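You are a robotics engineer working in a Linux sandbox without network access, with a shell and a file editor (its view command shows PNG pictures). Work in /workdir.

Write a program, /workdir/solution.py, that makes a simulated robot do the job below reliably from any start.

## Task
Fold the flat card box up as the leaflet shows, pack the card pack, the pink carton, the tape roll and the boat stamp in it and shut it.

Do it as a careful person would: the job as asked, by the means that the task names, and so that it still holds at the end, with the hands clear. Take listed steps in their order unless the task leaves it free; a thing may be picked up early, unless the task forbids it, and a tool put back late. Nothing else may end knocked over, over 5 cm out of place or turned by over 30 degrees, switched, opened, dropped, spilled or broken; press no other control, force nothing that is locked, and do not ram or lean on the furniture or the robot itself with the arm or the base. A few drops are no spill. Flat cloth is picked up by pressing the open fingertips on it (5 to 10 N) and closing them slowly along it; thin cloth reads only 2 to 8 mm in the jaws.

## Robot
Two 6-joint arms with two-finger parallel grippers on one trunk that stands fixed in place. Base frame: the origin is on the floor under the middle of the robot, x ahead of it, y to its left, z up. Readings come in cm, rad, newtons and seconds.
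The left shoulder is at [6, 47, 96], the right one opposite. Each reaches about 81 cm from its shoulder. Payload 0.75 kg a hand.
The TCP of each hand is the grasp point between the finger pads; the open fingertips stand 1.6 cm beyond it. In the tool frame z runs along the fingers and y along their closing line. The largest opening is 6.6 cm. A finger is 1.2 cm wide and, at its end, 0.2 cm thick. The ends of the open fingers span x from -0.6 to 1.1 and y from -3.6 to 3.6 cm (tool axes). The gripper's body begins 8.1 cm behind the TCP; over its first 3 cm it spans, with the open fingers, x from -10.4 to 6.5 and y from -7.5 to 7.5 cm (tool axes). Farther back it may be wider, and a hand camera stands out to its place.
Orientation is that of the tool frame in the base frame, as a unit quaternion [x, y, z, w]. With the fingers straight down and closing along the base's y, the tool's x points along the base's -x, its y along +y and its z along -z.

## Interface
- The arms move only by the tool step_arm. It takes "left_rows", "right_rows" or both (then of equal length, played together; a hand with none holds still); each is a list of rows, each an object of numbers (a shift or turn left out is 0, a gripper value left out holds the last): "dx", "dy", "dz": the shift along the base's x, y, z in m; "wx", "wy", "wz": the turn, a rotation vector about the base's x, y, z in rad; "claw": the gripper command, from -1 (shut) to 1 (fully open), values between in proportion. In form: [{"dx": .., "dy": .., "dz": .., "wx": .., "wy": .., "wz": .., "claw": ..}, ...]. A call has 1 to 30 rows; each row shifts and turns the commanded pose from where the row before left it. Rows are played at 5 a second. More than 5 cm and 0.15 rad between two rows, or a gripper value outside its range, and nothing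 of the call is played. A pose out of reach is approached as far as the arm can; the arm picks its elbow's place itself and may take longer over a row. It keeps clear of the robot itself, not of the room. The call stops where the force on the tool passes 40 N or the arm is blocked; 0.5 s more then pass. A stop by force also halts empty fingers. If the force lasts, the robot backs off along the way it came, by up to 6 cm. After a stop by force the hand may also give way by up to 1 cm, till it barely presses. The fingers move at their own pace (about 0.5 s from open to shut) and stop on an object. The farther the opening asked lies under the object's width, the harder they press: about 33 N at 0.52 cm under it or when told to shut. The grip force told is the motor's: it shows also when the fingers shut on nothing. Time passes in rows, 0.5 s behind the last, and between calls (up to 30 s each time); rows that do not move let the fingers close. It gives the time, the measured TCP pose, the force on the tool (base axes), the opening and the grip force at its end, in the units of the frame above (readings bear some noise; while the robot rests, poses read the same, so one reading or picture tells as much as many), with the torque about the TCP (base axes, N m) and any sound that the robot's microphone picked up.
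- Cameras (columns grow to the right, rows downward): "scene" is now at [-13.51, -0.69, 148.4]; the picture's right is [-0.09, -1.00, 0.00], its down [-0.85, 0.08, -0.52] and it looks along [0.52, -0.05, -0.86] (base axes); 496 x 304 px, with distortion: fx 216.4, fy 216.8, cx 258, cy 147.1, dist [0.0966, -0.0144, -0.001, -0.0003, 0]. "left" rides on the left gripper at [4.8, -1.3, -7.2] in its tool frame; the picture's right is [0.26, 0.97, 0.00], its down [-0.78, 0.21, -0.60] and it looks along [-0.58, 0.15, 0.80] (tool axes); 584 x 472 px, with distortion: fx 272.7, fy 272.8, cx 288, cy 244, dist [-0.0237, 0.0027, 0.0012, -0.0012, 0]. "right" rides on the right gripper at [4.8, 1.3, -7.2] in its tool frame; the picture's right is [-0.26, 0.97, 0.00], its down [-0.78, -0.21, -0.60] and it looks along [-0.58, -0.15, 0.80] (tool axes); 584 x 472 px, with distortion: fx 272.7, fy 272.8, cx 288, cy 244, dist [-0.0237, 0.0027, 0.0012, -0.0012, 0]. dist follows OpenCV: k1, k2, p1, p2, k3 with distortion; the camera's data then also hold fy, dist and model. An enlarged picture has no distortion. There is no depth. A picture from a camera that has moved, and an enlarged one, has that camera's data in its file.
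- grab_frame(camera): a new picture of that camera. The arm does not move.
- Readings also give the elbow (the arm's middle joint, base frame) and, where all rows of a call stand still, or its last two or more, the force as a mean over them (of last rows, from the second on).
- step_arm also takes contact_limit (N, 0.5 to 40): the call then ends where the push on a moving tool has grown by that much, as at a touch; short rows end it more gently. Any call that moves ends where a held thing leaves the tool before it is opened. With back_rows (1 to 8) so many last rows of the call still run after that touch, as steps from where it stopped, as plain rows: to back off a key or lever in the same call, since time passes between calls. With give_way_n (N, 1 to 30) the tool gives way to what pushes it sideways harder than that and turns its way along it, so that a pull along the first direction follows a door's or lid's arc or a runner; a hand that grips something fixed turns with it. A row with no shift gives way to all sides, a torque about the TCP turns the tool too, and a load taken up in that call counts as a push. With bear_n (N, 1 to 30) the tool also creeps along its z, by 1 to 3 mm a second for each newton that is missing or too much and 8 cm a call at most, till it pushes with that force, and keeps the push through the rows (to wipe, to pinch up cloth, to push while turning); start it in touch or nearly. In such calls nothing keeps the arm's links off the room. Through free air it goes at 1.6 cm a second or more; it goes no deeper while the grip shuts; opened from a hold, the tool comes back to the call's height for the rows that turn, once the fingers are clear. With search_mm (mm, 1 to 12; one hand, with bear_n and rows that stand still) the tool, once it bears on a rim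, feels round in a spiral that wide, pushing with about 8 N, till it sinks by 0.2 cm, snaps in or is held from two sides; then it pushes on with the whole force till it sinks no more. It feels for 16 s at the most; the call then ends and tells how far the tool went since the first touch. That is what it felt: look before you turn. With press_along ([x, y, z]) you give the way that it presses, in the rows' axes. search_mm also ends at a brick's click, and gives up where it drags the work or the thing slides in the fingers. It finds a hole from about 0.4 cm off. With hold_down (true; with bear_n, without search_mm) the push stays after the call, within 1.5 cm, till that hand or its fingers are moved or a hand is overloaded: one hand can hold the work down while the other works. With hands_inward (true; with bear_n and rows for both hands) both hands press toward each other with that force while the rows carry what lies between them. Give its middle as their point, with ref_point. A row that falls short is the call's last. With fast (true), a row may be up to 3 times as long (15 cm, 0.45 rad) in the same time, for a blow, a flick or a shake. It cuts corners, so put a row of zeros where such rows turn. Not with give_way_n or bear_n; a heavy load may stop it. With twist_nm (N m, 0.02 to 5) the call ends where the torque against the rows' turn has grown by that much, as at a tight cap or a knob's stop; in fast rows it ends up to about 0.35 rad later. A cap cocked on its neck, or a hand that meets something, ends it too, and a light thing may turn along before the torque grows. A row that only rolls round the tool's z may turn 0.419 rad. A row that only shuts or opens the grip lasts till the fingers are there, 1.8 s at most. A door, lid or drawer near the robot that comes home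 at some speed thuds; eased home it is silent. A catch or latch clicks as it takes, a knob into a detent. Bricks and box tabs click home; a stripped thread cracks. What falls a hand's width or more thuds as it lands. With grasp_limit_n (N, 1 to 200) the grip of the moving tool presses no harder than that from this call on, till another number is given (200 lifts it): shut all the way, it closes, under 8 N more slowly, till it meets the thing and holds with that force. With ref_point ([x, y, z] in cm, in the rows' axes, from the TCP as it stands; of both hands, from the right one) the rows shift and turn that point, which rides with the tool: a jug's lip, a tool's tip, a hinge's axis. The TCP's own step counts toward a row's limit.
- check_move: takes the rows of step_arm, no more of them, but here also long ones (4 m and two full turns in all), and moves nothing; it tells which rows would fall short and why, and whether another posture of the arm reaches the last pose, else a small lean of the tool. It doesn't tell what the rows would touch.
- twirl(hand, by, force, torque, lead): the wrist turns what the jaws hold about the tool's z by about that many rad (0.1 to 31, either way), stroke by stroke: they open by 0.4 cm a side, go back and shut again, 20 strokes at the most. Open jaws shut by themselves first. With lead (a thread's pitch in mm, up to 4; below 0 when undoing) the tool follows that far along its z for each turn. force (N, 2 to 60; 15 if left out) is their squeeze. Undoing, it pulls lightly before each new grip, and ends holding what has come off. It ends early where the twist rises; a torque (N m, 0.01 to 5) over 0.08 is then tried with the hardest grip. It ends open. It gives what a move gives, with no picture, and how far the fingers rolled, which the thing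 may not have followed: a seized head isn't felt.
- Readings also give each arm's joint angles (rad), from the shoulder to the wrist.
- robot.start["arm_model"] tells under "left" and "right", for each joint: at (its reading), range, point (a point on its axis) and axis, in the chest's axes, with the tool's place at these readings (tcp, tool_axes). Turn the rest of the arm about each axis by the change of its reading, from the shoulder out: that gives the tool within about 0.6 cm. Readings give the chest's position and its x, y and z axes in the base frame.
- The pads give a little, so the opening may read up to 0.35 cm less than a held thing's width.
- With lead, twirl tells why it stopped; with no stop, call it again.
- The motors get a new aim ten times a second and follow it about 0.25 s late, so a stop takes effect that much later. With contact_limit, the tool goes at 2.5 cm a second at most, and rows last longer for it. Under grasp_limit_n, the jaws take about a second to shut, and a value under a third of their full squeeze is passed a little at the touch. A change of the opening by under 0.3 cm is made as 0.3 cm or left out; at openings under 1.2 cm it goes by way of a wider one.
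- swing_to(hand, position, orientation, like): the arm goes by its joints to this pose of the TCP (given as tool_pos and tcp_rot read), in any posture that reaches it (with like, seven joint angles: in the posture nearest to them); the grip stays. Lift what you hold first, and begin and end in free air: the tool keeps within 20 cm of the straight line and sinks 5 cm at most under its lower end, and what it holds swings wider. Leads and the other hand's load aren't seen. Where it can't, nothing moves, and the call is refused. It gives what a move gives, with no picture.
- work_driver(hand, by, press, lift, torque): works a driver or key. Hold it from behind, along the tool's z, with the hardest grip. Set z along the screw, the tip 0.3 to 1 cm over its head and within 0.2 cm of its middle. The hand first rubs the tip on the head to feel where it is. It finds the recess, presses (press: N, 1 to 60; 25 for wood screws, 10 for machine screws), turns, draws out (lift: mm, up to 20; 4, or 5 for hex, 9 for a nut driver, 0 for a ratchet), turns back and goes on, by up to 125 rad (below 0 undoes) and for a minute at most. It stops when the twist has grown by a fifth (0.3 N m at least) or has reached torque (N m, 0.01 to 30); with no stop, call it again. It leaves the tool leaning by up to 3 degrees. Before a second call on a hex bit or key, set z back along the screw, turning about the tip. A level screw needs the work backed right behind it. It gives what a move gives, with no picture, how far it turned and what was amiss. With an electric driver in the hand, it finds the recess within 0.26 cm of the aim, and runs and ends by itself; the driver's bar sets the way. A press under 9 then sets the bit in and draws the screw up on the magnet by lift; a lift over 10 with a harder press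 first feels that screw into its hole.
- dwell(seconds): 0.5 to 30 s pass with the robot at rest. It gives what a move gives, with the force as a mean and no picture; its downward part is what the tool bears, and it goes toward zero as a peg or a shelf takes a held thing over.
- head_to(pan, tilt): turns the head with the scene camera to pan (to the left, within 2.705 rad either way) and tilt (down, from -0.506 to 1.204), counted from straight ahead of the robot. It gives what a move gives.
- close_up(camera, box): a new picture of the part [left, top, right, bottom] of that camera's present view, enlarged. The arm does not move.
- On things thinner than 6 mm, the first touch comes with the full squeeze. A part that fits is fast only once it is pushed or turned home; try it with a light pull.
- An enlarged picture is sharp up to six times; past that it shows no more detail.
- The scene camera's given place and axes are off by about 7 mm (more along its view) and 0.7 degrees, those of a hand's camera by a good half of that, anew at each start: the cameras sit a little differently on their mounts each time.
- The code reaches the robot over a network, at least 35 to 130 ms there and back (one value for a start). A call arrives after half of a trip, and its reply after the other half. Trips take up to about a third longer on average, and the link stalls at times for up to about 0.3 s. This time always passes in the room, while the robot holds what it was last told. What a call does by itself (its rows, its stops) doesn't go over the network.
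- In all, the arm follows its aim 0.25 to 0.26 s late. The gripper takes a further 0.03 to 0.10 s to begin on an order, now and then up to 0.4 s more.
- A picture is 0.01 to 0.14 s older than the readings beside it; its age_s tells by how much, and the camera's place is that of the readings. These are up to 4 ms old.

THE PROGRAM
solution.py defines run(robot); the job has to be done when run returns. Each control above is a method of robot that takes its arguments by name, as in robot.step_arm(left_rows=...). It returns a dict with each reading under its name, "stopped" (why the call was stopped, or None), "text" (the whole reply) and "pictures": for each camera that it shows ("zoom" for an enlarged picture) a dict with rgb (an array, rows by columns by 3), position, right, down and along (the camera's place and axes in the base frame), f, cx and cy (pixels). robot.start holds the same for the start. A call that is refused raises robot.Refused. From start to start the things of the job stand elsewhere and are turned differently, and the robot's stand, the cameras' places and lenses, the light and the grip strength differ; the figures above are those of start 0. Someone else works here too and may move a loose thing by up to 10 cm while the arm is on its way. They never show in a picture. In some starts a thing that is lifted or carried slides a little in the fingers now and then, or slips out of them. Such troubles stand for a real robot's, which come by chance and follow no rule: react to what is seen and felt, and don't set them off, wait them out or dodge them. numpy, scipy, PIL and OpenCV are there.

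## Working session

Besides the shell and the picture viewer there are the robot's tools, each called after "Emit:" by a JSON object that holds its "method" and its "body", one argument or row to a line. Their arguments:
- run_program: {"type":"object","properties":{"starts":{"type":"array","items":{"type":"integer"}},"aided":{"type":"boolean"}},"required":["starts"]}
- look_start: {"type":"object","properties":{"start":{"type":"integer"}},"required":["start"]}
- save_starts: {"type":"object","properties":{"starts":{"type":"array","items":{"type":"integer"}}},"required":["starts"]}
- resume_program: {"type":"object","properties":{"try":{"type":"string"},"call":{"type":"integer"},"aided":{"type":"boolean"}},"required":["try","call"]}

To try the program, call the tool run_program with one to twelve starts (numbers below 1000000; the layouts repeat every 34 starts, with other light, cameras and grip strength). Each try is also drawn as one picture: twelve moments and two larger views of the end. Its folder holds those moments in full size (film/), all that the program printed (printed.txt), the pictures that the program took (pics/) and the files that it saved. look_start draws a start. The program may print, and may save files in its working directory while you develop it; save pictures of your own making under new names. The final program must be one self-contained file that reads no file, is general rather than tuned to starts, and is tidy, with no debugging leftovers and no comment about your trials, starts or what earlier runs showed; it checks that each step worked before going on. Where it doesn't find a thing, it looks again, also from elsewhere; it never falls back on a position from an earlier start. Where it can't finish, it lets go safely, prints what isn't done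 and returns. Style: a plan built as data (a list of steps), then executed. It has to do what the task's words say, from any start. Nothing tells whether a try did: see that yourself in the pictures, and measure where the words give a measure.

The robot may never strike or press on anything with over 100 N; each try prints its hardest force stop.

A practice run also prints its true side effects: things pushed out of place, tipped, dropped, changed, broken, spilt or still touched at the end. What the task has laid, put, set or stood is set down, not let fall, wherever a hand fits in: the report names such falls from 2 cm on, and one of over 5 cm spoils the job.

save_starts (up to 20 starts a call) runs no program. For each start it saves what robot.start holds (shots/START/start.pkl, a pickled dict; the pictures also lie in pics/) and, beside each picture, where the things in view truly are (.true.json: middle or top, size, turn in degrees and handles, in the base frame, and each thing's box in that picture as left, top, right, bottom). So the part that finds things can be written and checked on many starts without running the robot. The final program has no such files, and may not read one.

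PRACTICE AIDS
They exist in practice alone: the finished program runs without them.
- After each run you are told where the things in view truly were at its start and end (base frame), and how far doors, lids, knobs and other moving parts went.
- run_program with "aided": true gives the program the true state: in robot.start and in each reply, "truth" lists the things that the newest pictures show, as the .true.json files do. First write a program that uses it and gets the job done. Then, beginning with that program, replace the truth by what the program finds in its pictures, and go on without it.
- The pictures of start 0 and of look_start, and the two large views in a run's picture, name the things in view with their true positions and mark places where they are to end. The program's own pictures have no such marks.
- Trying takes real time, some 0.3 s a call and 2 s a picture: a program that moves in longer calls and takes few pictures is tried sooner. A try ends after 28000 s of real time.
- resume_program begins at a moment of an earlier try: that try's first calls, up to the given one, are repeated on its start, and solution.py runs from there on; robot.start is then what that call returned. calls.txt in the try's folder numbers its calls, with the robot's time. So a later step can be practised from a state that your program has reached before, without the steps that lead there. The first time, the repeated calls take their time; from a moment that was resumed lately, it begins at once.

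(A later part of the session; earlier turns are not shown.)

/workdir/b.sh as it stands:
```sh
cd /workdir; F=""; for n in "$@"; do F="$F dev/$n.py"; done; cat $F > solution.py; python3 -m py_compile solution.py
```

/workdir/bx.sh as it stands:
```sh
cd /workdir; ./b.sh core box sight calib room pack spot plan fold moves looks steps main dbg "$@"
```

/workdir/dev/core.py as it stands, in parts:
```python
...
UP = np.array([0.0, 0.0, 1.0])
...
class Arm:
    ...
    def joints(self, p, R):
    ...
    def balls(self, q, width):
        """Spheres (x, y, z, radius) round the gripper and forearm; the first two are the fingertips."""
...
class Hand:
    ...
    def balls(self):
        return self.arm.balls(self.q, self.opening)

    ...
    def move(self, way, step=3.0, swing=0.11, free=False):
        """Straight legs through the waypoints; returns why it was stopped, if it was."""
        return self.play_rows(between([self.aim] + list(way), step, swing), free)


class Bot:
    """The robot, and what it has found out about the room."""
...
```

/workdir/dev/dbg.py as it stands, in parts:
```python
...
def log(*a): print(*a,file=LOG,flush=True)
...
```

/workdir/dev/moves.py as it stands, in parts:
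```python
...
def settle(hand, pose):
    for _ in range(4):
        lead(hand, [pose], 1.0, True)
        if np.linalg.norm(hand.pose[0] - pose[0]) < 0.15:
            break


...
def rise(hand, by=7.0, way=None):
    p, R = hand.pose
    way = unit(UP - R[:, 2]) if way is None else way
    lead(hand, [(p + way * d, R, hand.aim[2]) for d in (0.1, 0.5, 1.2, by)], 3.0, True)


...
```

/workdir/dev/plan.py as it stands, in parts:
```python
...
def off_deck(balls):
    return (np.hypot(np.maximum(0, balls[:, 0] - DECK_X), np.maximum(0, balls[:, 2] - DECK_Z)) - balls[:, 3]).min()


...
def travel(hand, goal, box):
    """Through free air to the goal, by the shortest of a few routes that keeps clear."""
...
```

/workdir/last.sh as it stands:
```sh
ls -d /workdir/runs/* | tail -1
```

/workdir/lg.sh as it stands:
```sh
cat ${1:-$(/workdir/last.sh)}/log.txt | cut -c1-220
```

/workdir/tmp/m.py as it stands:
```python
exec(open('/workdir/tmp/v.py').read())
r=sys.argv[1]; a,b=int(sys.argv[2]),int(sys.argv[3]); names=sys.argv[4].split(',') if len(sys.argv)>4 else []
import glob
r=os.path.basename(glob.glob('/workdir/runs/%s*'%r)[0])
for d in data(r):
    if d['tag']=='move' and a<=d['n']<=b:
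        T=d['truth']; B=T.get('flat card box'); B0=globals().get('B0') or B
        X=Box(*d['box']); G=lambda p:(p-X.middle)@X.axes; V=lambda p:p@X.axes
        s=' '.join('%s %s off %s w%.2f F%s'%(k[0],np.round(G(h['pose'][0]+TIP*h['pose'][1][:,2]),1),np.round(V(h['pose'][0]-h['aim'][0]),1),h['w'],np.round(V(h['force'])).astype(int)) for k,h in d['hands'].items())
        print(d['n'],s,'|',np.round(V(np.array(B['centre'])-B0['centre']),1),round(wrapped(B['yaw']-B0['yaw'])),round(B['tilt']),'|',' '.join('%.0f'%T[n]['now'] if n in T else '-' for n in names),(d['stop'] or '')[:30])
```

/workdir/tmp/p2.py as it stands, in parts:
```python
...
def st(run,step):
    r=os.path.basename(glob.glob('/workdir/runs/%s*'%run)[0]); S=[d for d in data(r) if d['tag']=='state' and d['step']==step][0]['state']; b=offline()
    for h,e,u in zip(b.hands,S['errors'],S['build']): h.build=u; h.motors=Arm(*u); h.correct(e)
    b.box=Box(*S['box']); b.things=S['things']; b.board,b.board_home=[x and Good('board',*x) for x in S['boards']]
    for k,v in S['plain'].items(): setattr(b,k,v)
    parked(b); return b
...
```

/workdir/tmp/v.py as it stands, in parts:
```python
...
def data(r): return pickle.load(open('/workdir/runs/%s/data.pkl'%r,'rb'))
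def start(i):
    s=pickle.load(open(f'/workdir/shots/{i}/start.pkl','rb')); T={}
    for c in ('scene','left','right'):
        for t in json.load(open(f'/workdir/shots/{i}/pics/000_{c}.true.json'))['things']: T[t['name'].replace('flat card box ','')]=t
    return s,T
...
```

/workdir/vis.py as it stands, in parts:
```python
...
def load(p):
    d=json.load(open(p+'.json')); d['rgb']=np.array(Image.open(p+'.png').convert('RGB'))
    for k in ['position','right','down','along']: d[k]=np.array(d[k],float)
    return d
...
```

```bash
cd /workdir; N="left side,left back ear"; f(){ python3 tmp/m.py "$@" | sed 's/|.*|/|/' | cut -c1-120; echo; }; f 067_start5 266 285 "$N"; f 067_start5 305 324 "$N" | awk 'NR%2==1';  f 067_start5 343 359 "$N" | awk 'NR%2==1'; f 067_start3 257 268 "right side,right front ear"
```

```text
266 l [-11.8   8.8   3.2] off [-0.1 -0.   0.1] w0.00 F[1 2 2] | 80 -20 
267 l [-11.6   9.1   1. ] off [-0.   0.2 -0.1] w0.00 F[-4 -2  4] | 80 -20 
268 l [-11.4   9.1   1.1] off [0.1 0.2 0. ] w0.00 F[2 0 2] | 80 -20 
269 l [-11.6   8.8   1.1] off [-0.  -0.1 -0. ] w0.00 F[1 0 2] | 80 -20 
270 l [-10.8   9.5   1.1] off [ 0. -0.  0.] w0.00 F[-4 -3  3] | 80 -20 
271 l [-10.    9.8   1. ] off [-0.  -0.1 -0.1] w0.00 F[-4 -3  3] | 80 -8 
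272 l [-8.9  9.9  1.2] off [ 0.1 -0.2  0.1] w0.00 F[-6 -4  3] | 81 8 
273 l [-7.9 10.1  1.1] off [ 0. -0. -0.] w0.00 F[-7 -3  3] | 84 22 
274 l [-7.   9.8  1.2] off [-0. -0. -0.] w0.00 F[-7 -4  2] | 85 38 
275 l [-6.1  9.3  1.4] off [ 0.  -0.   0.1] w0.00 F[-6 -2  4] | 85 56 
276 l [-6.2  8.4  1.1] off [ 0.  -0.1 -0.2] w1.59 F[ 7  5 -5] | 82 73 
277 l [-6.9  7.5  1.3] off [-0.  -0.1  0. ] w3.81 F[ 8  6 -5] | 80 86 
278 l [-7.7  6.4  1.4] off [ 0.1 -0.2  0.1] w6.03 F[ 8  4 -6] | 80 42 
279 l [-7.8  5.5  1.5] off [-0.  -0.1 -0. ] w6.03 F[ 3  2 -6] | 80 42 
280 l [-8.   4.5  1.6] off [ 0.1 -0.1  0.1] w6.03 F[ 9  3 -5] | 80 42 
281 l [-8.6  3.7  1.5] off [ 0.  -0.1  0. ] w6.03 F[ 8  3 -5] | 80 42 
282 l [-8.5  2.7  2. ] off [-0.1 -0.5  0.3] w0.18 F[-5  1  0] | 91 42 
283 l [-8.5  2.3  6.6] off [-0.1 -0.9 -0.1] w2.00 F[ 0  0 -5] | 80 42 
284 l [-8.7  2.4  9.4] off [-0.2 -0.8 -0.1] w2.00 F[ 1  0 -4] | 80 42 
285 r [  5.  -10.2   7.4] off [-0.2  0.1  0.1] w0.00 F[ 0  0 -5] | 80 42 

305 l [-7.7 10.1  1.1] off [-0.   0.  -0.1] w0.00 F[0 1 3] | 80 42 
307 l [-6.   9.3  1.3] off [0.  0.1 0. ] w0.00 F[-5 -3  2] | 80 55 
309 l [-7.   7.8  1.3] off [-0.1  0.3  0.2] w4.00 F[ 0  0 -5] | 76 80 
311 l [-7.6  7.   1.6] off [0.1 0.4 0.3] w6.03 F[ 3  0 -2] | 75 85 
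313 l [-8.6  6.4  0.8] off [-0.7  0.7 -0.7] w6.03 F[-2 -1  3] | 88 83 
315 l [-8.4  6.   0.8] off [-0.5  0.4 -0.7] w5.99 F[ 4  0 -1] | 82 72 
317 l [-8.4  5.1  1.9] off [-0.2  0.4  0.4] w5.99 F[-1 -1 -2] | 80 47 
319 l [-8.4  4.6  1.6] off [0.2 0.7 0.1] w5.99 F[2 1 1] | 80 47 
321 l [-9.   4.5  1.2] off [-0.3  0.6 -0.3] w5.99 F[ 3  1 -3] | 80 47 
323 l [-8.4  4.3  6.8] off [-0.1  0.9  0.2] w2.00 F[ 1  1 -5] | 80 37 

343 l [-8.1 10.3  1. ] off [ 0.1  0.1 -0.1] w0.00 F[2 0 1] | 80 37 
345 l [-7.1  9.7  1.2] off [ 0.1 -0.2  0. ] w0.00 F[-6 -3  2] | 80 43 
347 l [-6.   8.7  1.1] off [-0.  -0.1 -0.1] w0.59 F[-6 -2  3] | 80 68 
349 l [-7.1  7.2  1.2] off [0.1 0.  0.1] w4.59 F[ 2  1 -5] | 79 92 
351 l [-7.8  5.2  1.5] off [ 0.1 -0.2  0. ] w5.99 F[-8 -1  2] | 77 118 
353 l [-8.5  3.4  1.6] off [ 0.2 -0.4  0.1] w5.99 F[ 8  2 -4] | 75 137 
355 l [-8.5  3.4  1.6] off [ 0.2 -0.4  0.1] w5.99 F[ 8  2 -4] | 75 137 
357 l [-8.2  2.3  6.5] off [ 0.1 -0.9 -0.1] w2.00 F[ 0  0 -6] | 80 94 
359 r [  5.3 -11.    7.1] off [-0.1 -0.3 -0.2] w0.00 F[ 1  1 -5] | 80 93 
257 r [12.2 -8.8  1.2] off [-0.   0.   0.1] w0.00 F[  1 -11   3] | 79 -26 
258 r [11.4 -9.7  0.9] off [-0.1  0.  -0.2] w0.00 F[-1 12 -6] | 79 -26 
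259 r [ 10.8 -10.3   1.1] off [ 0.2 -0.   0. ] w0.00 F[-2 12 -5] | 79 -16 
260 r [  9.7 -10.5   1.1] off [ 0.2  0.1 -0. ] w0.00 F[-1 10 -4] | 80 -3 
261 r [  8.4 -10.6   1.1] off [-0.1  0.1  0. ] w0.00 F[-1 10 -4] | 87 13 
262 r [  7.1 -10.5   1.3] off [-0.2 -0.   0.1] w0.00 F[-1 10 -6] | 91 27 
263 r [  6.3 -10.    1.4] off [-0.1  0.1  0.1] w0.00 F[-2  9 -6] | 95 39 
264 r [ 5.8 -9.6  1.3] off [ 0.3 -0.1  0. ] w0.00 F[  6 -15   8] | 96 50 
265 r [ 5.8 -8.8  1.2] off [-0.1 -0.3  0.2] w2.04 F[  8 -21  12] | 99 53 
266 r [ 6.1 -8.   1.4] off [-0.4 -0.4  0.4] w4.18 F[ 11 -27  17] | 103 54 
267 r [ 6.2 -7.9  1.4] off [-0.4 -0.3  0.3] w4.20 F[-1  1  0] | 98 54 stopped in row 1 (right hand):
268 r [ 6.2 -7.9  1.4] off [ 0. -0. -0.] w6.60 F[0 4 0] | 95 56 
```

```bash
cd /workdir; sed -n '91,$p' runs/067_start3/log.txt | grep -v "confirm\|board 0" | cut -c1-150
```

```text
STEP bend the left lid wing 725
   cost 0.30 [0.2 0.1 0. ] ((1.7, -65, -1, 20), (-3, 2, 15, 225, 0))
  look 762 0.63 [35.1  1.3] -38 err [0.8 0.3] 0 bw:31 lid:1 llw:61
STEP bend the right lid wing 762
  bring [35.43  2.47] -7 cost 0.40
   carry left 0.0002828231227863514 4 4 [(0.0, 'left'), (0.27, 'right'), (0.11, 'right')]
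  look 780 0.68 [35.7  2. ] -10 err [0.9 0.3] -0 
   cost 0.45 [0.35 0.1  0.  ] ((-1.7, 75, 1, 20), (-3, 2, 15, 225, 0))
  look 818 0.63 [35.3  2.6] -5 err [0.8 0.5] 1 bw:36(32) lid:-2(2) rlw:68
STEP crease the left lid wing 818
  bring [35.43  2.47] -17 cost 0.26
   carry left 0.0 2 2 [(0.23, 'left'), (0.0, 'left'), (0.3, 'right'), (0.01, 'right')]
  look 835 0.67 [35.4  2.6] -15 err [0.9 0.5] 0 
   cost 0.32 [0.22 0.1  0.  ] ((1.7, -60, -1, 3.2, 0), (-3, 2, 15, 225, 0))
  look 871 0.68 [35.3  2.5] -15 err [0.8 0.4] 0 fw:78(89) bw:34 lid:0 llw:60
STEP crease the left lid wing 871
   cost 0.26 [0.16 0.1  0.  ] ((1.7, -70, 1, 3.2, 0), (-3, 2, 15, 225, 0))
   STOP 892 stopped in row 3 (left hand): the held thing left the tool; the commanded pose is now the 
  look 912 0.68 [34.8  2.7] -15 err [0.9 0.4] -0 fw:78(89) bw:33 lid:4 llw:87
STEP crease the right lid wing 912
   cost 0.26 [0.16 0.1  0.  ] ((-1.7, 70, -1, 3.2, 0), (-3, 2, 15, 225, 0))
   STOP 929 stopped in row 3 (left hand): the held thing left the tool; the commanded pose is now the 
  look 949 0.68 [35.2  3.3] -10 err [0.8 0.4] -0 fw:79(89) bw:31 lid:3 rlw:78
STEP crease the right lid wing 949
   cost 0.27 [0.16 0.1  0.  ] ((-1.7, 70, -1, 3.2, 0), (-3, 2, 15, 225, 0))
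  look 984 0.69 [35.2  3.4] -9 err [0.8 0.4] 0 fw:81(89) wt:90(81) bw:30 lid:3 rlw:100
STEP bend the lid flap 984
   cost 0.31 [0.01 0.29 0.12] ((-3, 0, -1, 0), (3, 0, 30, 270, 90))
  look 1017 0.68 [36.   3.3] -24 err [0.8 0.2] 0 fw:79(89) bw:29 lid:5 flap:47
STEP pack the tape roll 1017
   cost 0.00
   good 1020 tape roll 0.80 [51.4 -8.5 74.9] 0 err [0.8 0.3 0. ] -41
   options [(1.21, 'left', (45, -38, 1, 0)), (0.15, 'right', (135, -10, 1, 0))] 2.122591734965937
   good 1023 tape roll 0.61 [51.6 -8.5 74.9] 0 err [1.  0.3 0. ] -41
  TROUBLE the tape roll has moved
  look 1033 0.69 [36.   3.3] -24 err [0.8 0.2] 0 fw:79(89)
STEP pack the tape roll 1033
   cost 0.00
   good 1035 tape roll 0.80 [51.4 -8.5 74.9] 0 err [0.8 0.3 0. ] -41
   options [(1.21, 'left', (45, -38, 1, 0)), (0.15, 'right', (135, -10, 1, 0))] 2.122591734965937
   good 1038 tape roll 0.65 [51.6 -8.5 74.9] 0 err [1.  0.3 0. ] -41
  TROUBLE the tape roll has moved
  look 1048 0.69 [36.   3.3] -24 err [0.8 0.2] 0 fw:79(89)
STEP pack the tape roll 1048
   cost 0.00
   good 1050 tape roll 0.80 [51.4 -8.5 74.9] 0 err [0.8 0.3 0. ] -41
   options [(1.21, 'left', (45, -38, 1, 0)), (0.15, 'right', (135, -10, 1, 0))] 2.122591734965937
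   good 1053 tape roll 0.66 [51.6 -8.5 74.9] 0 err [1.  0.3 0. ] -41
  TROUBLE the tape roll has moved
  look 1063 0.69 [36.   3.3] -24 err [0.8 0.2] 0 fw:79(89)
STEP pack the tape roll 1063
   cost 0.00
   good 1065 tape roll 0.80 [51.4 -8.5 74.9] 0 err [0.8 0.3 0. ] -41
   options [(1.21, 'left', (45, -38, 1, 0)), (0.15, 'right', (135, -10, 1, 0))] 2.122591734965937
   good 1068 tape roll 0.71 [51.6 -8.5 74.9] 0 err [1.  0.3 0. ] -41
   good 1089 tape roll 0.83 [37.4  0.1 74.3] 21 err [ 0.8  0.3 -0. ] -34
  look 1094 0.68 [36.   3.3] -24 err [0.8 0.3] 0 fw:79(89)
STEP pack the pink carton 1094
   cost 0.00
   good 1096 pink carton 0.93 [64.6 -9.1 74.9] 303 err [0.9 0.5 0. ] 0
   options [(1.24, 'right', (0, 30, -1, 0))] 12.32968724433644
  TROUBLE the pink carton has moved
  look 1109 0.68 [36.   3.3] -24 err [0.8 0.3] 0 fw:79(89) wt:89(81)
STEP pack the pink carton 1109
   cost 0.00
   good 1111 pink carton 0.93 [64.6 -9.1 74.9] 303 err [0.9 0.5 0. ] 0
   options [(1.24, 'right', (0, 30, -1, 0))] 12.32968724433644
   good 1126 pink carton 0.93 [ 53.2 -16.5  74.9] 300 err [0.8 0.3 0. ] 1
   options [(0.21, 'right', (0, 20, -1, 0))] -1.2510915519782202
   good 1128 pink carton 0.79 [ 53.5 -16.5  74.9] 300 err [1.1 0.3 0. ] 1
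   good 1150 pink carton 0.91 [39.5  4.2 74.3] 336 err [ 0.8  0.4 -0. ] 1
  look 1155 0.67 [36.2  3.1] -24 err [0.8 0.2] 0 fw:79(89) wt:90(81)
STEP pack the card pack 1155
   cost 0.00
   good 1157 card pack 0.98 [48.1 -8.7 74.9] 309 err [0.8 0.4 0. ] -1
   options [(0.89, 'left', (90, -38, 1, 0)), (0.44, 'right', (90, 0, 1, 0))] -0.5209041934317185
   good 1160 card pack 0.68 [49.  -9.9 74.9] 309 err [ 1.7 -0.8  0. ] -1
  TROUBLE the card pack has moved
  look 1170 0.67 [36.2  3.1] -24 err [0.8 0.2] 0 fw:79(89) wt:90(81)
STEP pack the card pack 1170
   cost 0.00
   good 1173 card pack 0.98 [48.1 -8.7 74.9] 309 err [0.8 0.4 0. ] -1
   options [(0.89, 'left', (90, -38, 1, 0)), (0.44, 'right', (90, 0, 1, 0))] -0.5209041934317185
   good 1176 card pack 0.96 [48.2 -9.  74.9] 309 err [0.9 0.1 0. ] -1
   good 1197 card pack 0.96 [32.9  5.  74.3] 336 err [ 0.7  0.2 -0. ] 0
  look 1202 0.67 [36.4  3.5] -24 err [0.9 0.3] 0 fw:79(89) wt:91(81)
STEP pack the boat stamp 1202
   cost 0.00
   good 1205 boat stamp 0.97 [ 44.9 -20.8  74.9] 315 err [0.7 0.3 0. ] -1
   options [(0.88, 'right', (0, 20, -1, 0))] -10.488258811829859
   good 1207 boat stamp 0.93 [ 45.2 -20.9  74.9] 318 err [1.  0.2 0. ] 2
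   good 1226 boat stamp 0.92 [42.3  1.1 74.3] 246 err [0.9 0.2 0. ] 0
  look 1231 0.66 [36.3  3.4] -24 err [0.8 0.2] -0 fw:79(89) wt:91(81)
STEP put the board back 1231
   cost 0.00
  look 1249 0.68 [36.3  3.4] -24 err [0.8 0.2] -0 fw:79(89) wt:92(81)
STEP shut the lid 1249
   cost 0.21 [0.04 0.15 0.15] ((-2, 0, 1), (0, 45, 15, 1))
   STOP 1266 stopped in row 4 (right hand): the held thing left the tool; the commanded pose is now the
  TROUBLE the right hand was stopped
  look 1281 0.32 [37.5  2.9] -29 err [3.1 4. ] 1 wt:91(82) bw:38(47) lid:50(19) flap:44(50)
  look 1285 0.33 [55.8 -7.5] 29 err [21.4 -6.4] 59 fw:76(89) wt:90(82) bw:63(47) lid:72(19) flap:95(50)
  look 1289 0.56 [97.   3.7] 66 err [62.6  4.8] 96 wt:92(82) bw:56(47) lid:104(19) flap:-10(50)
STEP shut the lid 1289
  bring [35.43  2.47] -17 cost 0.15
  TROUBLE there is no room to move the box
  look 1292 0.57 [97.5  4.1] 61 err [63.1  5.2] 91 wt:92(82) bw:57(47) lid:105(19) flap:-10(50)
  bring [35.43  2.47] -17 cost 0.15
  TROUBLE there is no room to move the box
  look 1296 0.58 [97.6  4.2] 60 err [63.2  5.3] 90 wt:92(82) bw:57(47) lid:105(19) flap:-10(50)
  bring [35.43  2.47] -17 cost 0.15
  TROUBLE there is no room to move the box
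  look 1300 0.58 [97.4  4.1] 63 err [63.   5.2] 93 wt:92(82) bw:57(47) lid:105(19) flap:-10(50)
  bring [35.43  2.47] -17 cost 0.15
  TROUBLE there is no room to move the box
  look 1304 0.57 [97.4  4.1] 61 err [63.   5.2] 91 wt:92(82) bw:57(47) lid:105(19) flap:-11(50)
  bring [35.43  2.47] -17 cost 0.15
  TROUBLE there is no room to move the box
  look 1308 0.58 [97.6  4.1] 60 err [63.2  5.2] 90 wt:92(82) bw:57(47) lid:105(19) flap:-11(50)
  TROUBLE there is no room for the hands
  look 1312 0.40 [97.3  4.1] 58 err [62.9  5.2] 88 wt:92(82) bw:59(47) lid:102(19) flap:-10(50)
  look 1316 0.44 [97.4  4.1] 58 err [63.   5.2] 88 wt:92(82) bw:58(47) lid:104(19) flap:-11(50)
  look 1320 0.44 [97.3  4.1] 59 err [62.9  5.2] 89 wt:92(82) bw:57(47) lid:104(19) flap:-11(50)
end 3197 cpu 219 {'step_arm': (987, 2675), 'head_to': (1, 2), 'grab_frame': (236, 236), 'close_up': (97, 66)}
```

```bash
cd /workdir; f(){ python3 tmp/m.py "$@" | cut -c1-150; echo; }; f 067_start3 843 862 "back wall,lid,left lid wing" | sed 's/|.*|/|/';  f 067_start3 920 941 "back wall,lid,right lid wing" | sed 's/|.*|/|/'; f 067_start3 1254 1272 "back wall,lid,lid flap,left lid wing,right lid wing,left back ear"
```

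```text
844 r [-2.8  2.   2.8] off [ 0.2 -0.   0.1] w0.00 F[1 2 2] | 30 2 59 
845 r [-3.   2.1  0.6] off [-0.   0.  -0.1] w0.00 F[0 2 3] | 30 2 59 
846 r [-3.   2.   0.4] off [ 0.  -0.1 -0.2] w0.00 F[ 1  4 16] | 30 2 59 
847 l [-9.  22.1  8.3] off [-0.1  0.1  0. ] w6.58 F[-2 -1  3] | 30 2 59 
848 l [-8.8 22.1  8.4] off [0.  0.1 0.2] w6.58 F[ 3  2 -8] | 30 2 59 
849 l [-8.9 21.9  8.2] off [-0.1 -0.1 -0. ] w6.58 F[1 2 2] | 30 2 59 
850 l [-6.5 16.6  7.7] off [ 0.8  0.4 -0. ] w6.58 F[ 2  1 -8] | 39 3 63 
851 l [-6.6 16.5  7.7] off [ 0.8  0.4 -0. ] w6.58 F[ 2  1 -8] | 39 3 62 
852 l [-6.5 16.6  7.7] off [ 0.6  0.4 -0. ] w5.47 F[ 2  0 -8] | 43 3 61 
853 l [-6.  16.7  7.8] off [ 0.8  0.6 -0. ] w5.18 F[ 3  0 -6] | 45 4 59 
854 l [-5.8 16.8  7.8] off [ 0.6  0.7 -0. ] w4.58 F[ 2  2 -8] | 45 4 59 
855 l [-5.5 17.   7.8] off [0.5 0.8 0. ] w4.27 F[ 3  0 -8] | 44 4 59 
856 l [-5.2 17.3  7.6] off [ 0.5  1.  -0. ] w3.65 F[ 3  1 -9] | 43 4 59 
857 l [-5.  17.6  7.5] off [0.4 1.2 0. ] w3.00 F[ 2  1 -7] | 42 4 59 
858 l [-4.7 18.   7.3] off [0.4 1.4 0.1] w2.40 F[ 3  1 -9] | 42 4 59 
859 l [-4.4 18.5  7. ] off [ 0.5  1.8 -0. ] w1.78 F[ 4  0 -9] | 40 4 59 
860 l [-4.3 19.   6.8] off [0.5 2.  0. ] w1.15 F[ 4  0 -8] | 38 4 59 
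861 l [-4.7 19.1  6.1] off [ 0.2  1.9 -0.1] w0.00 F[-3 -1  5] | 35 3 59 
862 l [-4.6 19.1  6.1] off [ 0.2  1.9 -0.1] w0.00 F[-4  1  5] | 35 3 59 

920 r [-3.   1.8  2.7] off [-0.  -0.2 -0. ] w0.00 F[0 2 2] | 32 4 68 
921 r [-3.   2.1  0.7] off [-0.   0.1 -0. ] w0.00 F[ -2 -10   2] | 32 4 68 
922 r [-3.   2.3  0.4] off [ 0.   0.2 -0.3] w0.00 F[ 0  4 17] | 32 4 68 
923 l [ 9.3 22.9  9.8] off [ 0.9  1.8 -0.4] w6.58 F[-11  -2   4] | 32 4 68 
924 l [ 8.4 21.  10.5] off [ 0.1 -0.2  0.2] w6.58 F[-5  0  3] | 32 4 68 
925 l [ 8.4 21.2 10.3] off [ 0.1  0.  -0. ] w6.58 F[ 9  1 -3] | 32 4 68 
926 l [ 7.1 15.7  8.4] off [-0.   0.1  0.1] w6.60 F[-4  0  0] | 34 4 68 
927 l [ 7.3 15.7  8.5] off [0.1 0.1 0.2] w6.29 F[-8  0  2] | 35 4 68 
928 l [ 7.  15.7  8.7] off [0.1 0.  0.4] w5.52 F[-4 -1 -2] | 38 2 79 
929 l [ 6.9 15.8  9.2] off [0.3 0.2 0.8] w4.68 F[-1  0  0] | 39 2 96 stopped in row 3 (left hand): 
930 l [ 6.7 15.9  8.3] off [0.1 0.3 0. ] w4.68 F[14  1 -6] | 35 5 97 
931 l [ 6.7 15.8  8.8] off [0.3 0.2 0.5] w4.27 F[-3 -1 -1] | 37 4 104 
932 l [ 6.5 15.8  9.2] off [0.5 0.2 0.9] w3.77 F[-7 -1  1] | 39 4 112 
933 l [ 6.4 16.1  9.4] off [0.7 0.4 1.2] w3.31 F[-6  0  2] | 39 4 120 
934 l [ 6.3 16.3  9.2] off [0.8 0.5 1.2] w2.76 F[-7  0  2] | 38 4 129 
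935 l [ 6.  16.5  9.1] off [0.9 0.6 1.2] w2.33 F[-5  0  2] | 38 4 138 
936 l [ 5.8 16.8  8.9] off [0.8 0.7 1.2] w1.56 F[-9 -2  1] | 37 4 153 
937 l [ 5.6 17.1  8.6] off [0.7 0.8 1.2] w1.30 F[-8  0  2] | 37 4 162 
938 l [ 5.5 17.9  7.5] off [0.6 1.2 0.5] w0.53 F[3 1 3] | 32 3 172 
939 l [ 5.5 17.9  7.5] off [0.6 1.3 0.5] w0.53 F[3 2 3] | 32 3 172 
940 l [ 7.3 21.1 10.1] off [-0.   0.4 -0.9] w4.01 F[-5  0 -1] | 33 3 77 
941 l [ 8.5 23.1 12.7] off [ 0.5  0.6 -0.1] w4.01 F[-1  0 -4] | 32 3 77 

1255 r [ 0.2 -6.4  6.8] off [0.2 0.3 0.2] w1.18 F[1 1 2] | [0. 0. 0.] 0 0 | 30 3 50 85 100 90 
1256 r [ 0.  -6.4  5.1] off [0.  0.2 0.4] w1.15 F[ 0 -1  8] | [-0.   0.1  0. ] 0 0 | 30 3 50 85 100 90 
1257 r [ 0.  -6.4  5. ] off [0.  0.2 0.4] w1.08 F[ 0  0 10] | [-0.   0.1  0. ] 0 0 | 30 3 50 85 100 90 
1258 r [ 0.  -6.5  4.9] off [0.  0.1 0.3] w1.03 F[ 1 -1 12] | [-0.   0.1  0. ] 0 0 | 30 3 50 85 100 90 
1259 r [ 0.  -6.6  4.9] off [0.  0.1 0.3] w1.03 F[ 0 -2 16] | [-0.   0.1  0. ] 0 0 | 30 3 50 85 100 90 
1260 r [ 0.  -6.6  4.9] off [ 0. -0. -0.] w1.01 F[ 1 -1 14] | [-0.   0.1  0. ] 0 0 | 30 3 50 85 100 90 
1261 l [-1.2 26.   9.5] off [0.7 0.9 0. ] w0.00 F[-8 -2  2] | [-0.   0.1  0. ] 0 0 | 30 3 50 85 100 90 
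1262 l [-1.8 25.1  9.5] off [0.2 0.  0. ] w0.00 F[ 9  3 -5] | [-0.   0.1  0. ] 0 0 | 30 3 50 85 100 90 
1263 l [-2.1 25.   9.5] off [-0.1 -0.1  0. ] w0.00 F[ 9  3 -4] | [-0.   0.1  0. ] 0 0 | 30 3 50 85 100 90 
1264 l [ 2.1  3.1 10.6] off [ 3.9 -1.1  5.4] w0.00 F[-9  4  3] | [0.  0.2 0.2] -1 1 | 91 30 50 85 100 90 
1265 l [1.3 5.9 6.1] off [3.1 1.9 0.8] w6.58 F[1 2 3] | [-0.1 -0.3  0. ] -1 0 | 91 41 50 85 100 92 
1266 r [  0.6 -10.7   6.6] off [-0.6 -0.4 -0.8] w1.18 F[ 0  1 -1] | [-0.3 -1.6  0. ] 0 0 | 91 33 50 85 100 91 stopped in row 4 (right hand):
1267 l [3.4 7.1 6.9] off [2.4 1.6 0.9] w6.60 F[-7  1  3] | [ 0.8 -4.2  0. ] -6 0 | 66 23 50 85 100 91 
1268 l [3.4 7.1 6.9] off [2.4 1.6 0.9] w6.60 F[-8  2  3] | [ 0.8 -4.2  0. ] -6 0 | 66 23 50 85 100 91 
1269 l [3.8 7.5 7.5] off [2.9 1.6 0.6] w6.60 F[ 0  0 -6] | [ 0.8 -4.3  0. ] -6 0 | 64 22 50 85 100 91 
1270 l [ 3.9  8.7 10.4] off [3.  1.6 0.7] w6.60 F[ 1 -1 -6] | [ 0.8 -4.3  0. ] -6 0 | 59 22 50 85 100 91 
1271 l [ 4.3 10.1 14.3] off [3.6 1.4 1. ] w6.60 F[ 2  0 -5] | [ 0.8 -4.3  0. ] -6 0 | 59 21 50 85 100 91 
1272 r [  0.6 -10.7   6.6] off [-0.  0.  0.] w4.18 F[1 1 0] | [ 0.8 -4.3  0. ] -6 0 | 59 20 50 85 100 91 
```

```bash
cd /workdir; f(){ python3 tmp/m.py "$@" | cut -c1-150; echo; }; f 067_start3 888 905 "back wall,lid,left lid wing" | sed 's/|.*|/|/' | tail -12;  f 067_start3 962 977 "back wall,lid,right lid wing" | sed 's/|.*|/|/'; sed -n 938,943p runs/067_start3/calls.txt | cut -c1-200; python3 tmp/m.py 067_start3 730 756 "back wall,lid,left lid wing" | cut -c1-150 | tail -19
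```

```text
895 l [-6.2 15.8  7.4] off [ 0.1 -0.1 -0.6] w4.08 F[-5  2 -4] | 32 4 115 
896 l [-6.  15.8  7.2] off [-0.1 -0.1 -0.7] w3.55 F[-3  1 -6] | 31 4 123 
897 l [-5.7 15.9  6.8] off [-0.  -0.1 -1. ] w3.10 F[-4  1 -1] | 29 4 131 
898 l [-5.5 16.1  6.3] off [ 0.  -0.1 -1.2] w2.47 F[-4  1  0] | 28 4 143 
899 l [-5.2 16.3  6. ] off [ 0.1 -0.  -1.3] w1.78 F[-3  1 -5] | 27 4 156 
900 l [-5.1 16.4  5.7] off [ 0.1 -0.  -1.4] w1.13 F[-1  2 -5] | 26 4 167 
901 l [-5.1 16.5  5.5] off [ 0.2 -0.3 -1.1] w0.67 F[-1  2  6] | 23 9 172 
902 l [-5.1 16.5  5.4] off [ 0.2 -0.3 -1.1] w0.67 F[0 1 4] | 23 9 172 
903 l [-7.2 20.2 10.6] off [ 0.4 -0.8  0.2] w3.98 F[ 5 -1 -6] | 32 9 85 
904 l [-8.  21.3 13.1] off [-0.2 -0.5 -0.1] w3.98 F[ 3  0 -5] | 35 9 85 
905 r [-4.   0.5  7.1] off [ 0.2 -0.6 -0.2] w0.00 F[ 3 11 -4] | 34 9 85 

962 l [ 8.4 21.4  9.9] off [ 0.1 -0.  -0.1] w6.60 F[11  0 -6] | 31 2 77 
963 l [ 7.1 15.7  8.1] off [ 0.2 -0.2  0.1] w6.29 F[-2  1  2] | 33 4 77 
964 l [ 7.2 15.7  8.1] off [ 0.2 -0.2  0.1] w5.90 F[1 0 1] | 34 4 77 
965 l [ 6.8 15.9  8. ] off [ 0.1 -0.1  0. ] w4.61 F[-2  1 -3] | 34 3 100 
966 l [ 6.9 16.   8.5] off [0.5 0.1 0.5] w4.42 F[-3 -1 -2] | 35 3 102 
967 l [ 6.9 16.1  8.6] off [0.8 0.2 0.7] w4.03 F[-1  0 -1] | 35 4 108 
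968 l [ 6.8 16.2  8.7] off [0.9 0.3 0.8] w3.55 F[-4 -1  0] | 35 4 116 
969 l [ 6.7 16.3  8.9] off [1.1 0.2 1.1] w3.07 F[-1  0  0] | 36 4 124 
970 l [ 6.6 16.5  8.8] off [1.3 0.3 1.2] w2.54 F[-6  0  0] | 36 4 134 
971 l [ 6.5 16.6  8.8] off [1.3 0.3 1.3] w2.23 F[-7  0  2] | 36 4 140 
972 l [ 6.2 16.9  8.5] off [1.2 0.5 1.2] w1.66 F[-6  1  1] | 35 4 153 
973 l [ 6.  17.1  8.3] off [1.1 0.5 1.2] w1.18 F[5 1 1] | 35 3 163 
974 l [ 5.9 18.   7. ] off [1.  1.1 0.4] w0.55 F[0 1 3] | 30 1 172 
975 l [ 5.9 18.   7. ] off [1.  1.2 0.3] w0.53 F[0 2 4] | 30 1 172 
976 l [ 8.  22.  10.6] off [0.6 0.9 0.1] w4.06 F[-1  0 -4] | 31 1 100 
977 l [ 9.  24.5 12.8] off [ 0.4  1.  -0.3] w4.06 F[ 2  0 -6] | 31 1 100 

938 1887.5 s step_arm
939 1888.6 s step_arm
940 1891.4 s step_arm
941 1893.0 s step_arm
942 1894.7 s step_arm
943 1901.4 s step_arm
738 r [-3.1  1.8  0.4] off [ 0.  -0.2 -0.1] w0.00 F[ 0  7 16] | [-0.  -0.1  0. ] 0 0 | 30 4 1 
739 l [-13.   22.    9.1] off [-0.5  0.5 -0.3] w3.98 F[-3 -1  2] | [-0.  -0.1  0. ] 0 0 | 30 4 1 
740 l [-12.4  21.6   9.5] off [0.2 0.1 0.1] w3.98 F[-1  1 -6] | [-0.  -0.1  0. ] 0 0 | 30 4 1 
741 l [-12.5  21.5   9.5] off [ 0.  -0.   0.1] w3.98 F[ 4  1 -6] | [-0.  -0.1  0. ] 0 0 | 30 4 1 
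742 l [-9.7 16.7  6.3] off [ 0.4 -0.2 -0.1] w0.19 F[-3  0  2] | [-0.  -0.1  0. ] 0 0 | 31 2 -1 
743 l [-9.  16.2  7.3] off [ 0.8 -0.2  0. ] w0.19 F[-2 -1 -8] | [ 0.1 -0.2  0. ] -1 0 | 31 8 14 
744 l [-7.3 16.4  8.1] off [ 2.3  0.5 -0.1] w0.19 F[  1  -7 -10] | [ 0.4 -0.1  0. ] -5 0 | 33 9 36 
745 l [-5.8 16.4  9.3] off [3.3 1.1 0.4] w0.19 F[ -6  -7 -10] | [0.6 0.2 0.2] -9 1 | 40 2 56 
746 l [-4.7 16.8  9.5] off [3.8 2.  0. ] w0.24 F[-11  -6  -9] | [0.7 0.4 0.2] -11 1 | 40 2 74 
747 l [-3.7 16.8  9.9] off [4.3 2.5 0. ] w0.41 F[-13  -5 -11] | [0.9 0.6 0.3] -13 2 | 40 2 90 
748 l [-3.1 16.8 10. ] off [ 4.4  2.8 -0.2] w0.58 F[-15  -5  -9] | [1.1 0.5 0.3] -14 2 | 40 2 102 
749 l [-2.9 16.9  9.7] off [ 4.2  3.1 -0.6] w0.84 F[-18  -4  -7] | [1.1 0.5 0.2] -14 1 | 41 2 115 
750 l [-3.  17.   9.4] off [ 4.5  3.  -0.8] w0.67 F[ 11 -12 -13] | [1.2 0.6 0.1] -14 0 | 40 4 102 
751 l [-3.5 17.1  9.6] off [ 4.6  2.7 -0.3] w0.43 F[ 11 -12 -12] | [1.  0.6 0.1] -13 0 | 43 -0 88 
752 l [-4.5 17.4  9.3] off [ 4.1  2.5 -0.1] w0.22 F[ 11 -10 -15] | [0.7 0.7 0.1] -11 0 | 44 -4 74 
753 l [-4.5 22.1 16.1] off [4.9 4.9 1.1] w2.02 F[ 1  0 -6] | [0.7 0.6 0. ] -11 0 | 32 -4 59 
754 l [ 1.4 28.  22.3] off [6.1 5.3 3.1] w2.02 F[ 3  0 -5] | [0.7 0.6 0. ] -11 0 | 32 -4 59 
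755 r [-2.5 -0.   6.4] off [ 0.  -0.8 -0.9] w0.00 F[ 0 11 -4] | [ 0.8 -0.3  0. ] -11 0 | 30 -4 59 
756 l [-14.2  27.4  22.9] off [ 5.6 -0.8  2.2] w6.60 F[ 7  2 -2] | [ 0.8 -0.3  0. ] -11 0 | 30 -4 59 
```

```bash
cd /workdir; cat > tmp/q.py <<'E'
exec(open('/workdir/tmp/p2.py').read())
r,a,z=sys.argv[1],int(sys.argv[2]),int(sys.argv[3]); b=st(r,1); last={}
for d in data(os.path.basename(glob.glob('/workdir/runs/%s*'%r)[0])):
    if d['tag']=='move':
        for s,h in d['hands'].items():
            H=getattr(b,s); q=H.arm.joints(*h['pose']); last[s]=H.arm.balls(q,h['w'])
            if a<=d['n']<=z:
                o=last['left' if s=='right' else 'right']; g=(cdist(last[s][:,:3],o[:,:3])-last[s][:,3:]-o[:,3]).min()
                print(d['n'],s[0],np.round(np.degrees(q)).astype(int),'aim-q',np.round(np.degrees(H.arm.joints(*h['aim'][:2])-q),1),'gap %.1f deck %.1f'%(g,off_deck(last[s])))
E
sed -i '1i import glob' tmp/q.py; python3 tmp/q.py 067_start3 741 757; python3 tmp/q.py 067_start3 849 864 | awk 'NR%2==1'; python3 tmp/q.py 067_start3 963 977 | awk 'NR%3==1'
```

```text
741 l [ -4  60 130 -85  61  84] aim-q [ 0.  -0.1 -0.1  0.3  0.  -0.2] gap 16.2 deck 8.4
742 l [-15  51 126 -98  59  90] aim-q [ 0.1  1.2  1.1 -0.1 -1.1 -0.7] gap 12.8 deck 7.7
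743 l [-23  62 127 -96  40  65] aim-q [ 2.5 -1.1  0.5  2.   4.7 -4.2] gap 11.7 deck 8.7
744 l [-32  68 121 -71  23  18] aim-q [ 4.7 -0.6  2.3 -5.4 11.7  3. ] gap 10.9 deck 11.4
745 l [-39  68 113 -19  25 -51] aim-q [  6.2   0.1   4.2 -31.1   9.9  25.9] gap 9.0 deck 14.1
746 l [-43  63 101   2  40 -88] aim-q [  6.6   2.6   6.7 -33.7   2.6  25.2] gap 6.6 deck 15.7
747 l [ -44   56   88    7   58 -107] aim-q [  6.6   5.3  10.6 -29.7  -3.9  18.5] gap 5.7 deck 17.3
748 l [ -44   48   75    7   74 -120] aim-q [  6.4   7.7  14.2 -27.1  -8.4  11.8] gap 6.3 deck 18.7
749 l [ -43   40   62    4   88 -132] aim-q [  5.6  10.7  18.9 -24.9 -13.4   6.5] gap 7.6 deck 20.2
750 l [ -44   48   75    6   73 -122] aim-q [  5.8   8.7  14.7 -26.7  -8.5  14.5] gap 6.6 deck 18.6
751 l [ -44   56   89    7   56 -107] aim-q [  6.3   5.7  10.5 -30.5  -3.   20.5] gap 5.7 deck 17.2
752 l [-41  64 103   2  38 -85] aim-q [  5.9   2.8   6.6 -34.8   3.6  27.2] gap 7.1 deck 15.7
753 l [-36  73 101   3  48 -86] aim-q [  3.9   2.1   7.2 -31.8   3.5  24.6] gap 14.0 deck 21.0
754 l [ -38   70   90   35   54 -106] aim-q [  2.6   5.8   8.  -32.   -1.2  20.3] gap 17.3 deck 27.5
755 r [ 64  39  67  -7  47 155] aim-q [-0.2  1.2  1.3  0.2 -3.6 -0.2] gap 14.5 deck 7.8
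756 l [ -1  96 122 -49  61  70] aim-q [ 4.8  5.2  6.   8.3  5.1 33.8] gap 22.7 deck 20.1
757 l [  7  98 129 -64  68 120] aim-q [ -2.7   2.4  -0.3  23.4  -2.7 -16.1] gap 23.8 deck 19.7
849 l [  1  38 126 -92  85 149] aim-q [ 0.1  0.1 -0.2  0.2 -0.   0.1] gap 15.5 deck 8.1
851 l [ -12   37  123 -104   84  148] aim-q [-0.7 -0.1  1.4 -0.8  0.6  1.1] gap 10.1 deck 8.8
853 l [ -13   39  126 -111   81  142] aim-q [-0.8 -0.3  0.3  0.8  0.8 -0.2] gap 9.9 deck 8.7
855 l [ -16   44  131 -120   76  133] aim-q [-0.1 -1.2 -1.6  4.   1.3 -2.2] gap 9.8 deck 7.0
857 l [ -19   49  134 -129   69  123] aim-q [ 0.6 -1.8 -2.9  7.4  1.7 -4.8] gap 10.6 deck 5.9
859 l [ -23   55  136 -137   57  111] aim-q [ 1.6 -3.2 -3.5 11.6  4.4 -7.4] gap 11.9 deck 5.7
861 l [ -23   55  136 -139   53  108] aim-q [ 2.1 -3.6 -3.9 12.5  5.4 -8.1] gap 13.3 deck 5.5
863 l [  -9   56  142 -120   68  121] aim-q [ 2.4 -2.2 -4.2 10.1  1.9 -6.1] gap 14.0 deck 3.9
963 l [-13  27  72 -70  86  -5] aim-q [ 0.1  0.4  0.7  0.5 -0.5 -1.2] gap 14.8 deck 25.0
966 l [-13  27  70 -67  88   1] aim-q [-0.3  0.9  2.2  0.4 -1.8 -0.5] gap 14.7 deck 25.8
969 l [-14  27  67 -63  90  12] aim-q [-0.7  2.2  5.1  0.9 -4.5  0.6] gap 14.7 deck 26.5
972 l [-14  27  64 -58  92  26] aim-q [-1.1  3.9  7.8  0.9 -8.   1.5] gap 15.0 deck 26.6
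975 l [-13  26  64 -56  92  31] aim-q [-1.9  5.4  8.3  0.4 -9.1  1.4] gap 16.0 deck 26.3
```

```bash
cd /workdir; cat > tmp/mk.py <<'E'
import pickle,numpy as np
D=pickle.load(open('/workdir/runs/067_start3/data.pkl','rb'))
def aims(a,z): return [(np.round(h['aim'][0],2).tolist(),np.round(h['aim'][1],5).tolist(),h['aim'][2]) for d in D if d['tag']=='move' and a<=d['n']<=z for s,h in d['hands'].items() if s=='left']
open('/workdir/dev/e.py','w').write('''
WAYS=%r
def run(robot):
    b=Bot(robot,robot.start['arm_model']); h=b.left; std=None
    _c=b.call
    def c(name,**k):
        r=_c(name,**k); log('    ',{k_:str(v)[:150] for k_,v in r.items() if not k_.startswith(('left_','right_','chest','head','time','pict','text','truth','stopped'))},r.get('stopped')) if any(not k_.startswith(('left_','right_','chest','head','time','pict','text','truth','stopped')) for k_ in r) else 0
        return r
    b.call=c
    try:
      for way in WAYS:
        way=[(np.array(p),Rotation.from_matrix(R).as_matrix(),w) for p,R,w in way]
        travel(h,way[0],None); settle(h,way[0])
        for pose in way[1:]:
            s=h.move([pose]*2,0.9,0.08); log(np.round(np.degrees(h.q)),np.round(np.degrees(h.arm.joints(*pose[:2])-h.q),1),np.round(h.pose[0]-pose[0],1),s)
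        log(b.last['text'][:60]); rise(h,5,UP)
    except Exception: log(traceback.format_exc()[-600:])
'''%[aims(741,750),aims(962,975)[::2]])
E
python3 tmp/mk.py; ./bx.sh e
```

```text
(no output)
```

Emit:
{"method": "run_program", "body": {
  "starts": [3],
  "aided": true
}}

```text
start 3: the program ran to its end; ended at 49 s after 25 calls; force stops 0; side effects: none; picture: runs/069_start3/film.png
truly, at the start (base frame, cm): flat card box middle [37.2, 11.5, 74.1], turned -45.0 degrees; card pack middle [58.1, -3.0, 75.7], turned -45.0 degrees; flat card box inside top [37.3, 11.6, 74.3], turned -45.0 degrees; pink carton middle [64.0, -9.8, 75.7], turned -56.0 degrees; tape roll middle [50.6, -8.8, 75.7], turned 131.0 degrees; boat stamp middle [56.2, -15.3, 75.7], turned -39.0 degrees; flat card box front wall middle [31.0, 5.2, 74.1], turned to -0.0 degrees (shut 90.0, open 0.0); flat card box wall top middle [29.2, 3.5, 74.1], turned to -0.0 degrees (shut 90.0, open 0.0); flat card box left side middle [29.6, 19.1, 74.1], turned to 0.0 degrees (shut 90.0, open 0.0); flat card box left front ear middle [23.2, 12.7, 74.1], turned to -0.0 degrees (shut 90.0, open 0.0); flat card box inner wall middle [27.5, 1.7, 74.1], turned to 0.0 degrees (shut 90.0, open 0.0); flat card box back wall middle [43.5, 17.7, 74.1], turned to -0.0 degrees (shut 90.0, open 0.0); flat card box right side middle [44.9, 3.8, 74.1], turned to 0.0 degrees (shut 90.0, open 0.0); flat card box right front ear middle [38.5, -2.6, 74.1], turned to -0.0 degrees (shut 90.0, open 0.0); flat card box left back ear middle [35.8, 25.3, 74.1], turned to 0.0 degrees (shut 90.0, open 0.0); flat card box right back ear middle [51.0, 10.0, 74.1], turned to 0.0 degrees (shut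 90.0, open 0.0)
truly, at the end (base frame, cm): flat card box middle [37.2, 11.5, 74.1], turned -45.0 degrees; card pack middle [58.1, -3.0, 75.7], turned -45.0 degrees; flat card box inside top [37.3, 11.6, 74.3], turned -45.0 degrees; pink carton middle [64.0, -9.8, 75.7], turned -56.0 degrees; tape roll middle [50.6, -8.8, 75.7], turned 131.0 degrees; boat stamp middle [56.2, -15.3, 75.7], turned -39.0 degrees; flat card box back wall middle [43.5, 17.7, 74.1], turned to -0.0 degrees (shut 90.0, open 0.0); flat card box lid middle [49.3, 23.6, 74.1], turned to -0.0 degrees (shut 90.0, open 0.0); flat card box left back ear middle [35.8, 25.3, 74.1], turned to 0.0 degrees (shut 90.0, open 0.0); flat card box left lid wing middle [42.6, 30.7, 74.1], turned to 0.0 degrees (shut 90.0, open 0.0); flat card box right back ear middle [51.0, 10.0, 74.1], turned to 0.0 degrees (shut 90.0, open 0.0); flat card box right lid wing middle [56.5, 16.8, 74.1], turned to 0.0 degrees (shut 90.0, open 0.0); flat card box left side middle [29.6, 19.1, 74.1], turned to 0.0 degrees (shut 90.0, open 0.0); flat card box lid flap middle [54.9, 29.1, 74.1], turned to 0.0 degrees (shut 90.0, open 0.0); flat card box right side middle [44.9, 3.8, 74.1], turned to 0.0 degrees (shut 90.0, open 0.0); flat card box front wall middle [31.0, 5.2, 74.1], turned to -0.0 degrees (shut 90.0, open 0.0)
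truly, parts that move: flat card box front wall turns from 90 (shut) to 0 (open) degrees: -0 at the start, -0 to -0 on the way, -0 at the end; flat card box wall top turns from 90 (shut) to 0 (open) degrees: -0 at the start, -0 to -0 on the way, -0 at the end; flat card box left side turns from 90 (shut) to 0 (open) degrees: 0 at the start, 0 to 0 on the way, 0 at the end; flat card box left front ear turns from 90 (shut) to 0 (open) degrees: -0 at the start, -0 to -0 on the way, -0 at the end; flat card box inner wall turns from 90 (shut) to 0 (open) degrees: 0 at the start, 0 to 0 on the way, 0 at the end; flat card box back wall turns from 90 (shut) to 0 (open) degrees: -0 at the start, -0 to -0 on the way, -0 at the end; flat card box right side turns from 90 (shut) to 0 (open) degrees: 0 at the start, 0 to 0 on the way, 0 at the end; flat card box right front ear turns from 90 (shut) to 0 (open) degrees: -0 at the start, -0 to -0 on the way, -0 at the end
```

```bash
cd /workdir; ./lg.sh
```

```text
     {"left joints allow a turn about the tool's z of": '[1.92, -4.014]'} None
     {"left joints allow a turn about the tool's z of": '[1.571, -4.363]'} None
     {"left joints allow a turn about the tool's z of": '[1.571, -4.363]'} None
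     {"left joints allow a turn about the tool's z of": '[1.571, -4.363]'} None
     {"left joints allow a turn about the tool's z of": '[1.396, -4.538]'} None
[-15.  52. 126. -98.  57.  88.] [ 0.6 -0.1  0.1  0.4 -0.2 -0.1] [-0.  -0.3  0.2] None
     {"left joints allow a turn about the tool's z of": '[1.92, -4.014]'} None
[-21.  61. 127. -95.  44.  61.] [ 0.2  0.2 -0.5  1.7 -0.4 -1.6] [-0.2 -0.1 -0. ] None
     {"left joints allow a turn about the tool's z of": '[2.618, -3.316]'} None
[-27.  67. 124. -78.  34.  21.] [ 0.2 -0.5 -0.6  1.5  0.1 -1.4] [-0.2 -0.1  0.2] None
     {"left joints allow a turn about the tool's z of": '[3.491, -2.618]'} None
[-33.  68. 117. -51.  32. -25.] [ 0.  -0.3 -0.7  2.   0.6 -1.9] [-0.1 -0.1  0.1] None
     {"left joints allow a turn about the tool's z of": '[4.189, -1.92]'} None
[-36.  67. 109. -31.  40. -64.] [ 0.3 -1.  -0.9  0.5  1.3 -0.2] [-0.1 -0.1  0.3] None
     {"left joints allow a turn about the tool's z of": '[4.538, -1.396]'} None
[-38.  62.  99. -22.  51. -91.] [ 0.3 -1.  -0.8  0.   1.3  0.4] [-0.1 -0.1  0.3] None
     {"left joints allow a turn about the tool's z of": '[4.887, -1.047]'} None
[ -39.   57.   90.  -19.   62. -111.] [ 0.4 -1.  -1.2 -0.2  1.7  0.5] [-0.1 -0.1  0.1] None
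     {"left joints allow a turn about the tool's z of": '[5.236, -0.698]'} None
[ -38.   52.   82.  -20.   72. -129.] [ 0.5 -1.2 -1.2 -0.2  2.   1. ] [-0.1 -0.2  0.2] None
     {"left joints allow a turn about the tool's z of": '[4.887, -1.047]'} None
[ -38.   57.   90.  -19.   62. -110.] [ 0.3 -0.4 -0.6 -0.3  1.1  0.7] [-0.  -0.1 -0.1] None
time_s: 27.4
left_tool_pos: [34.03, 17.4, 85.85]
left_tcp_ro
     {"left joints allow a turn about the tool's z of": '[5.061, -1.047]'} None
     {"left joints allow a turn about the tool's z of": '[3.142, -2.793]'} None
     {"left joints allow a turn about the tool's z of": '[3.142, -2.793]'} None
     {"left joints allow a turn about the tool's z of": '[3.142, -2.793]'} None
     {"left joints allow a turn about the tool's z of": '[3.142, -2.793]'} None
     {"left joints allow a turn about the tool's z of": '[3.142, -2.793]'} None
[-13.  28.  72. -69.  85.  -8.] [ 0.3 -0.5  0.1  0.1 -0.2  0.3] [ 0.  -0.2  0.5] None
     {"left joints allow a turn about the tool's z of": '[2.967, -2.967]'} None
[-13.  28.  72. -66.  85.  -2.] [ 0.2  0.1  0.3 -0.1 -0.2  0.6] [-0.  -0.1  0.1] None
     {"left joints allow a turn about the tool's z of": '[2.793, -3.142]'} None
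[-14.  29.  71. -63.  85.   6.] [ 0.2  0.1  0.3 -0.2 -0.4  0.5] [-0.1 -0.1  0.1] None
     {"left joints allow a turn about the tool's z of": '[2.793, -3.316]'} None
[-15.  30.  71. -59.  85.  15.] [ 0.2  0.2  0.3 -0.  -0.3  0.5] [-0.1 -0.1  0. ] None
     {"left joints allow a turn about the tool's z of": '[2.618, -3.491]'} None
[-15.  30.  71. -56.  84.  25.] [ 0.1  0.5  0.6 -0.2 -0.6  0.7] [-0.1 -0.  -0.2] None
     {"left joints allow a turn about the tool's z of": '[2.443, -3.491]'} None
[-15.  31.  72. -54.  82.  30.] [ 0.2  0.2  0.  -0.1 -0.2  0.4] [-0.2 -0.1 -0.1] None
time_s: 46.8
left_tool_pos: [43.65, 20.1, 81.38]
left_tcp_ro
     {"left joints allow a turn about the tool's z of": '[2.618, -3.491]'} None
```

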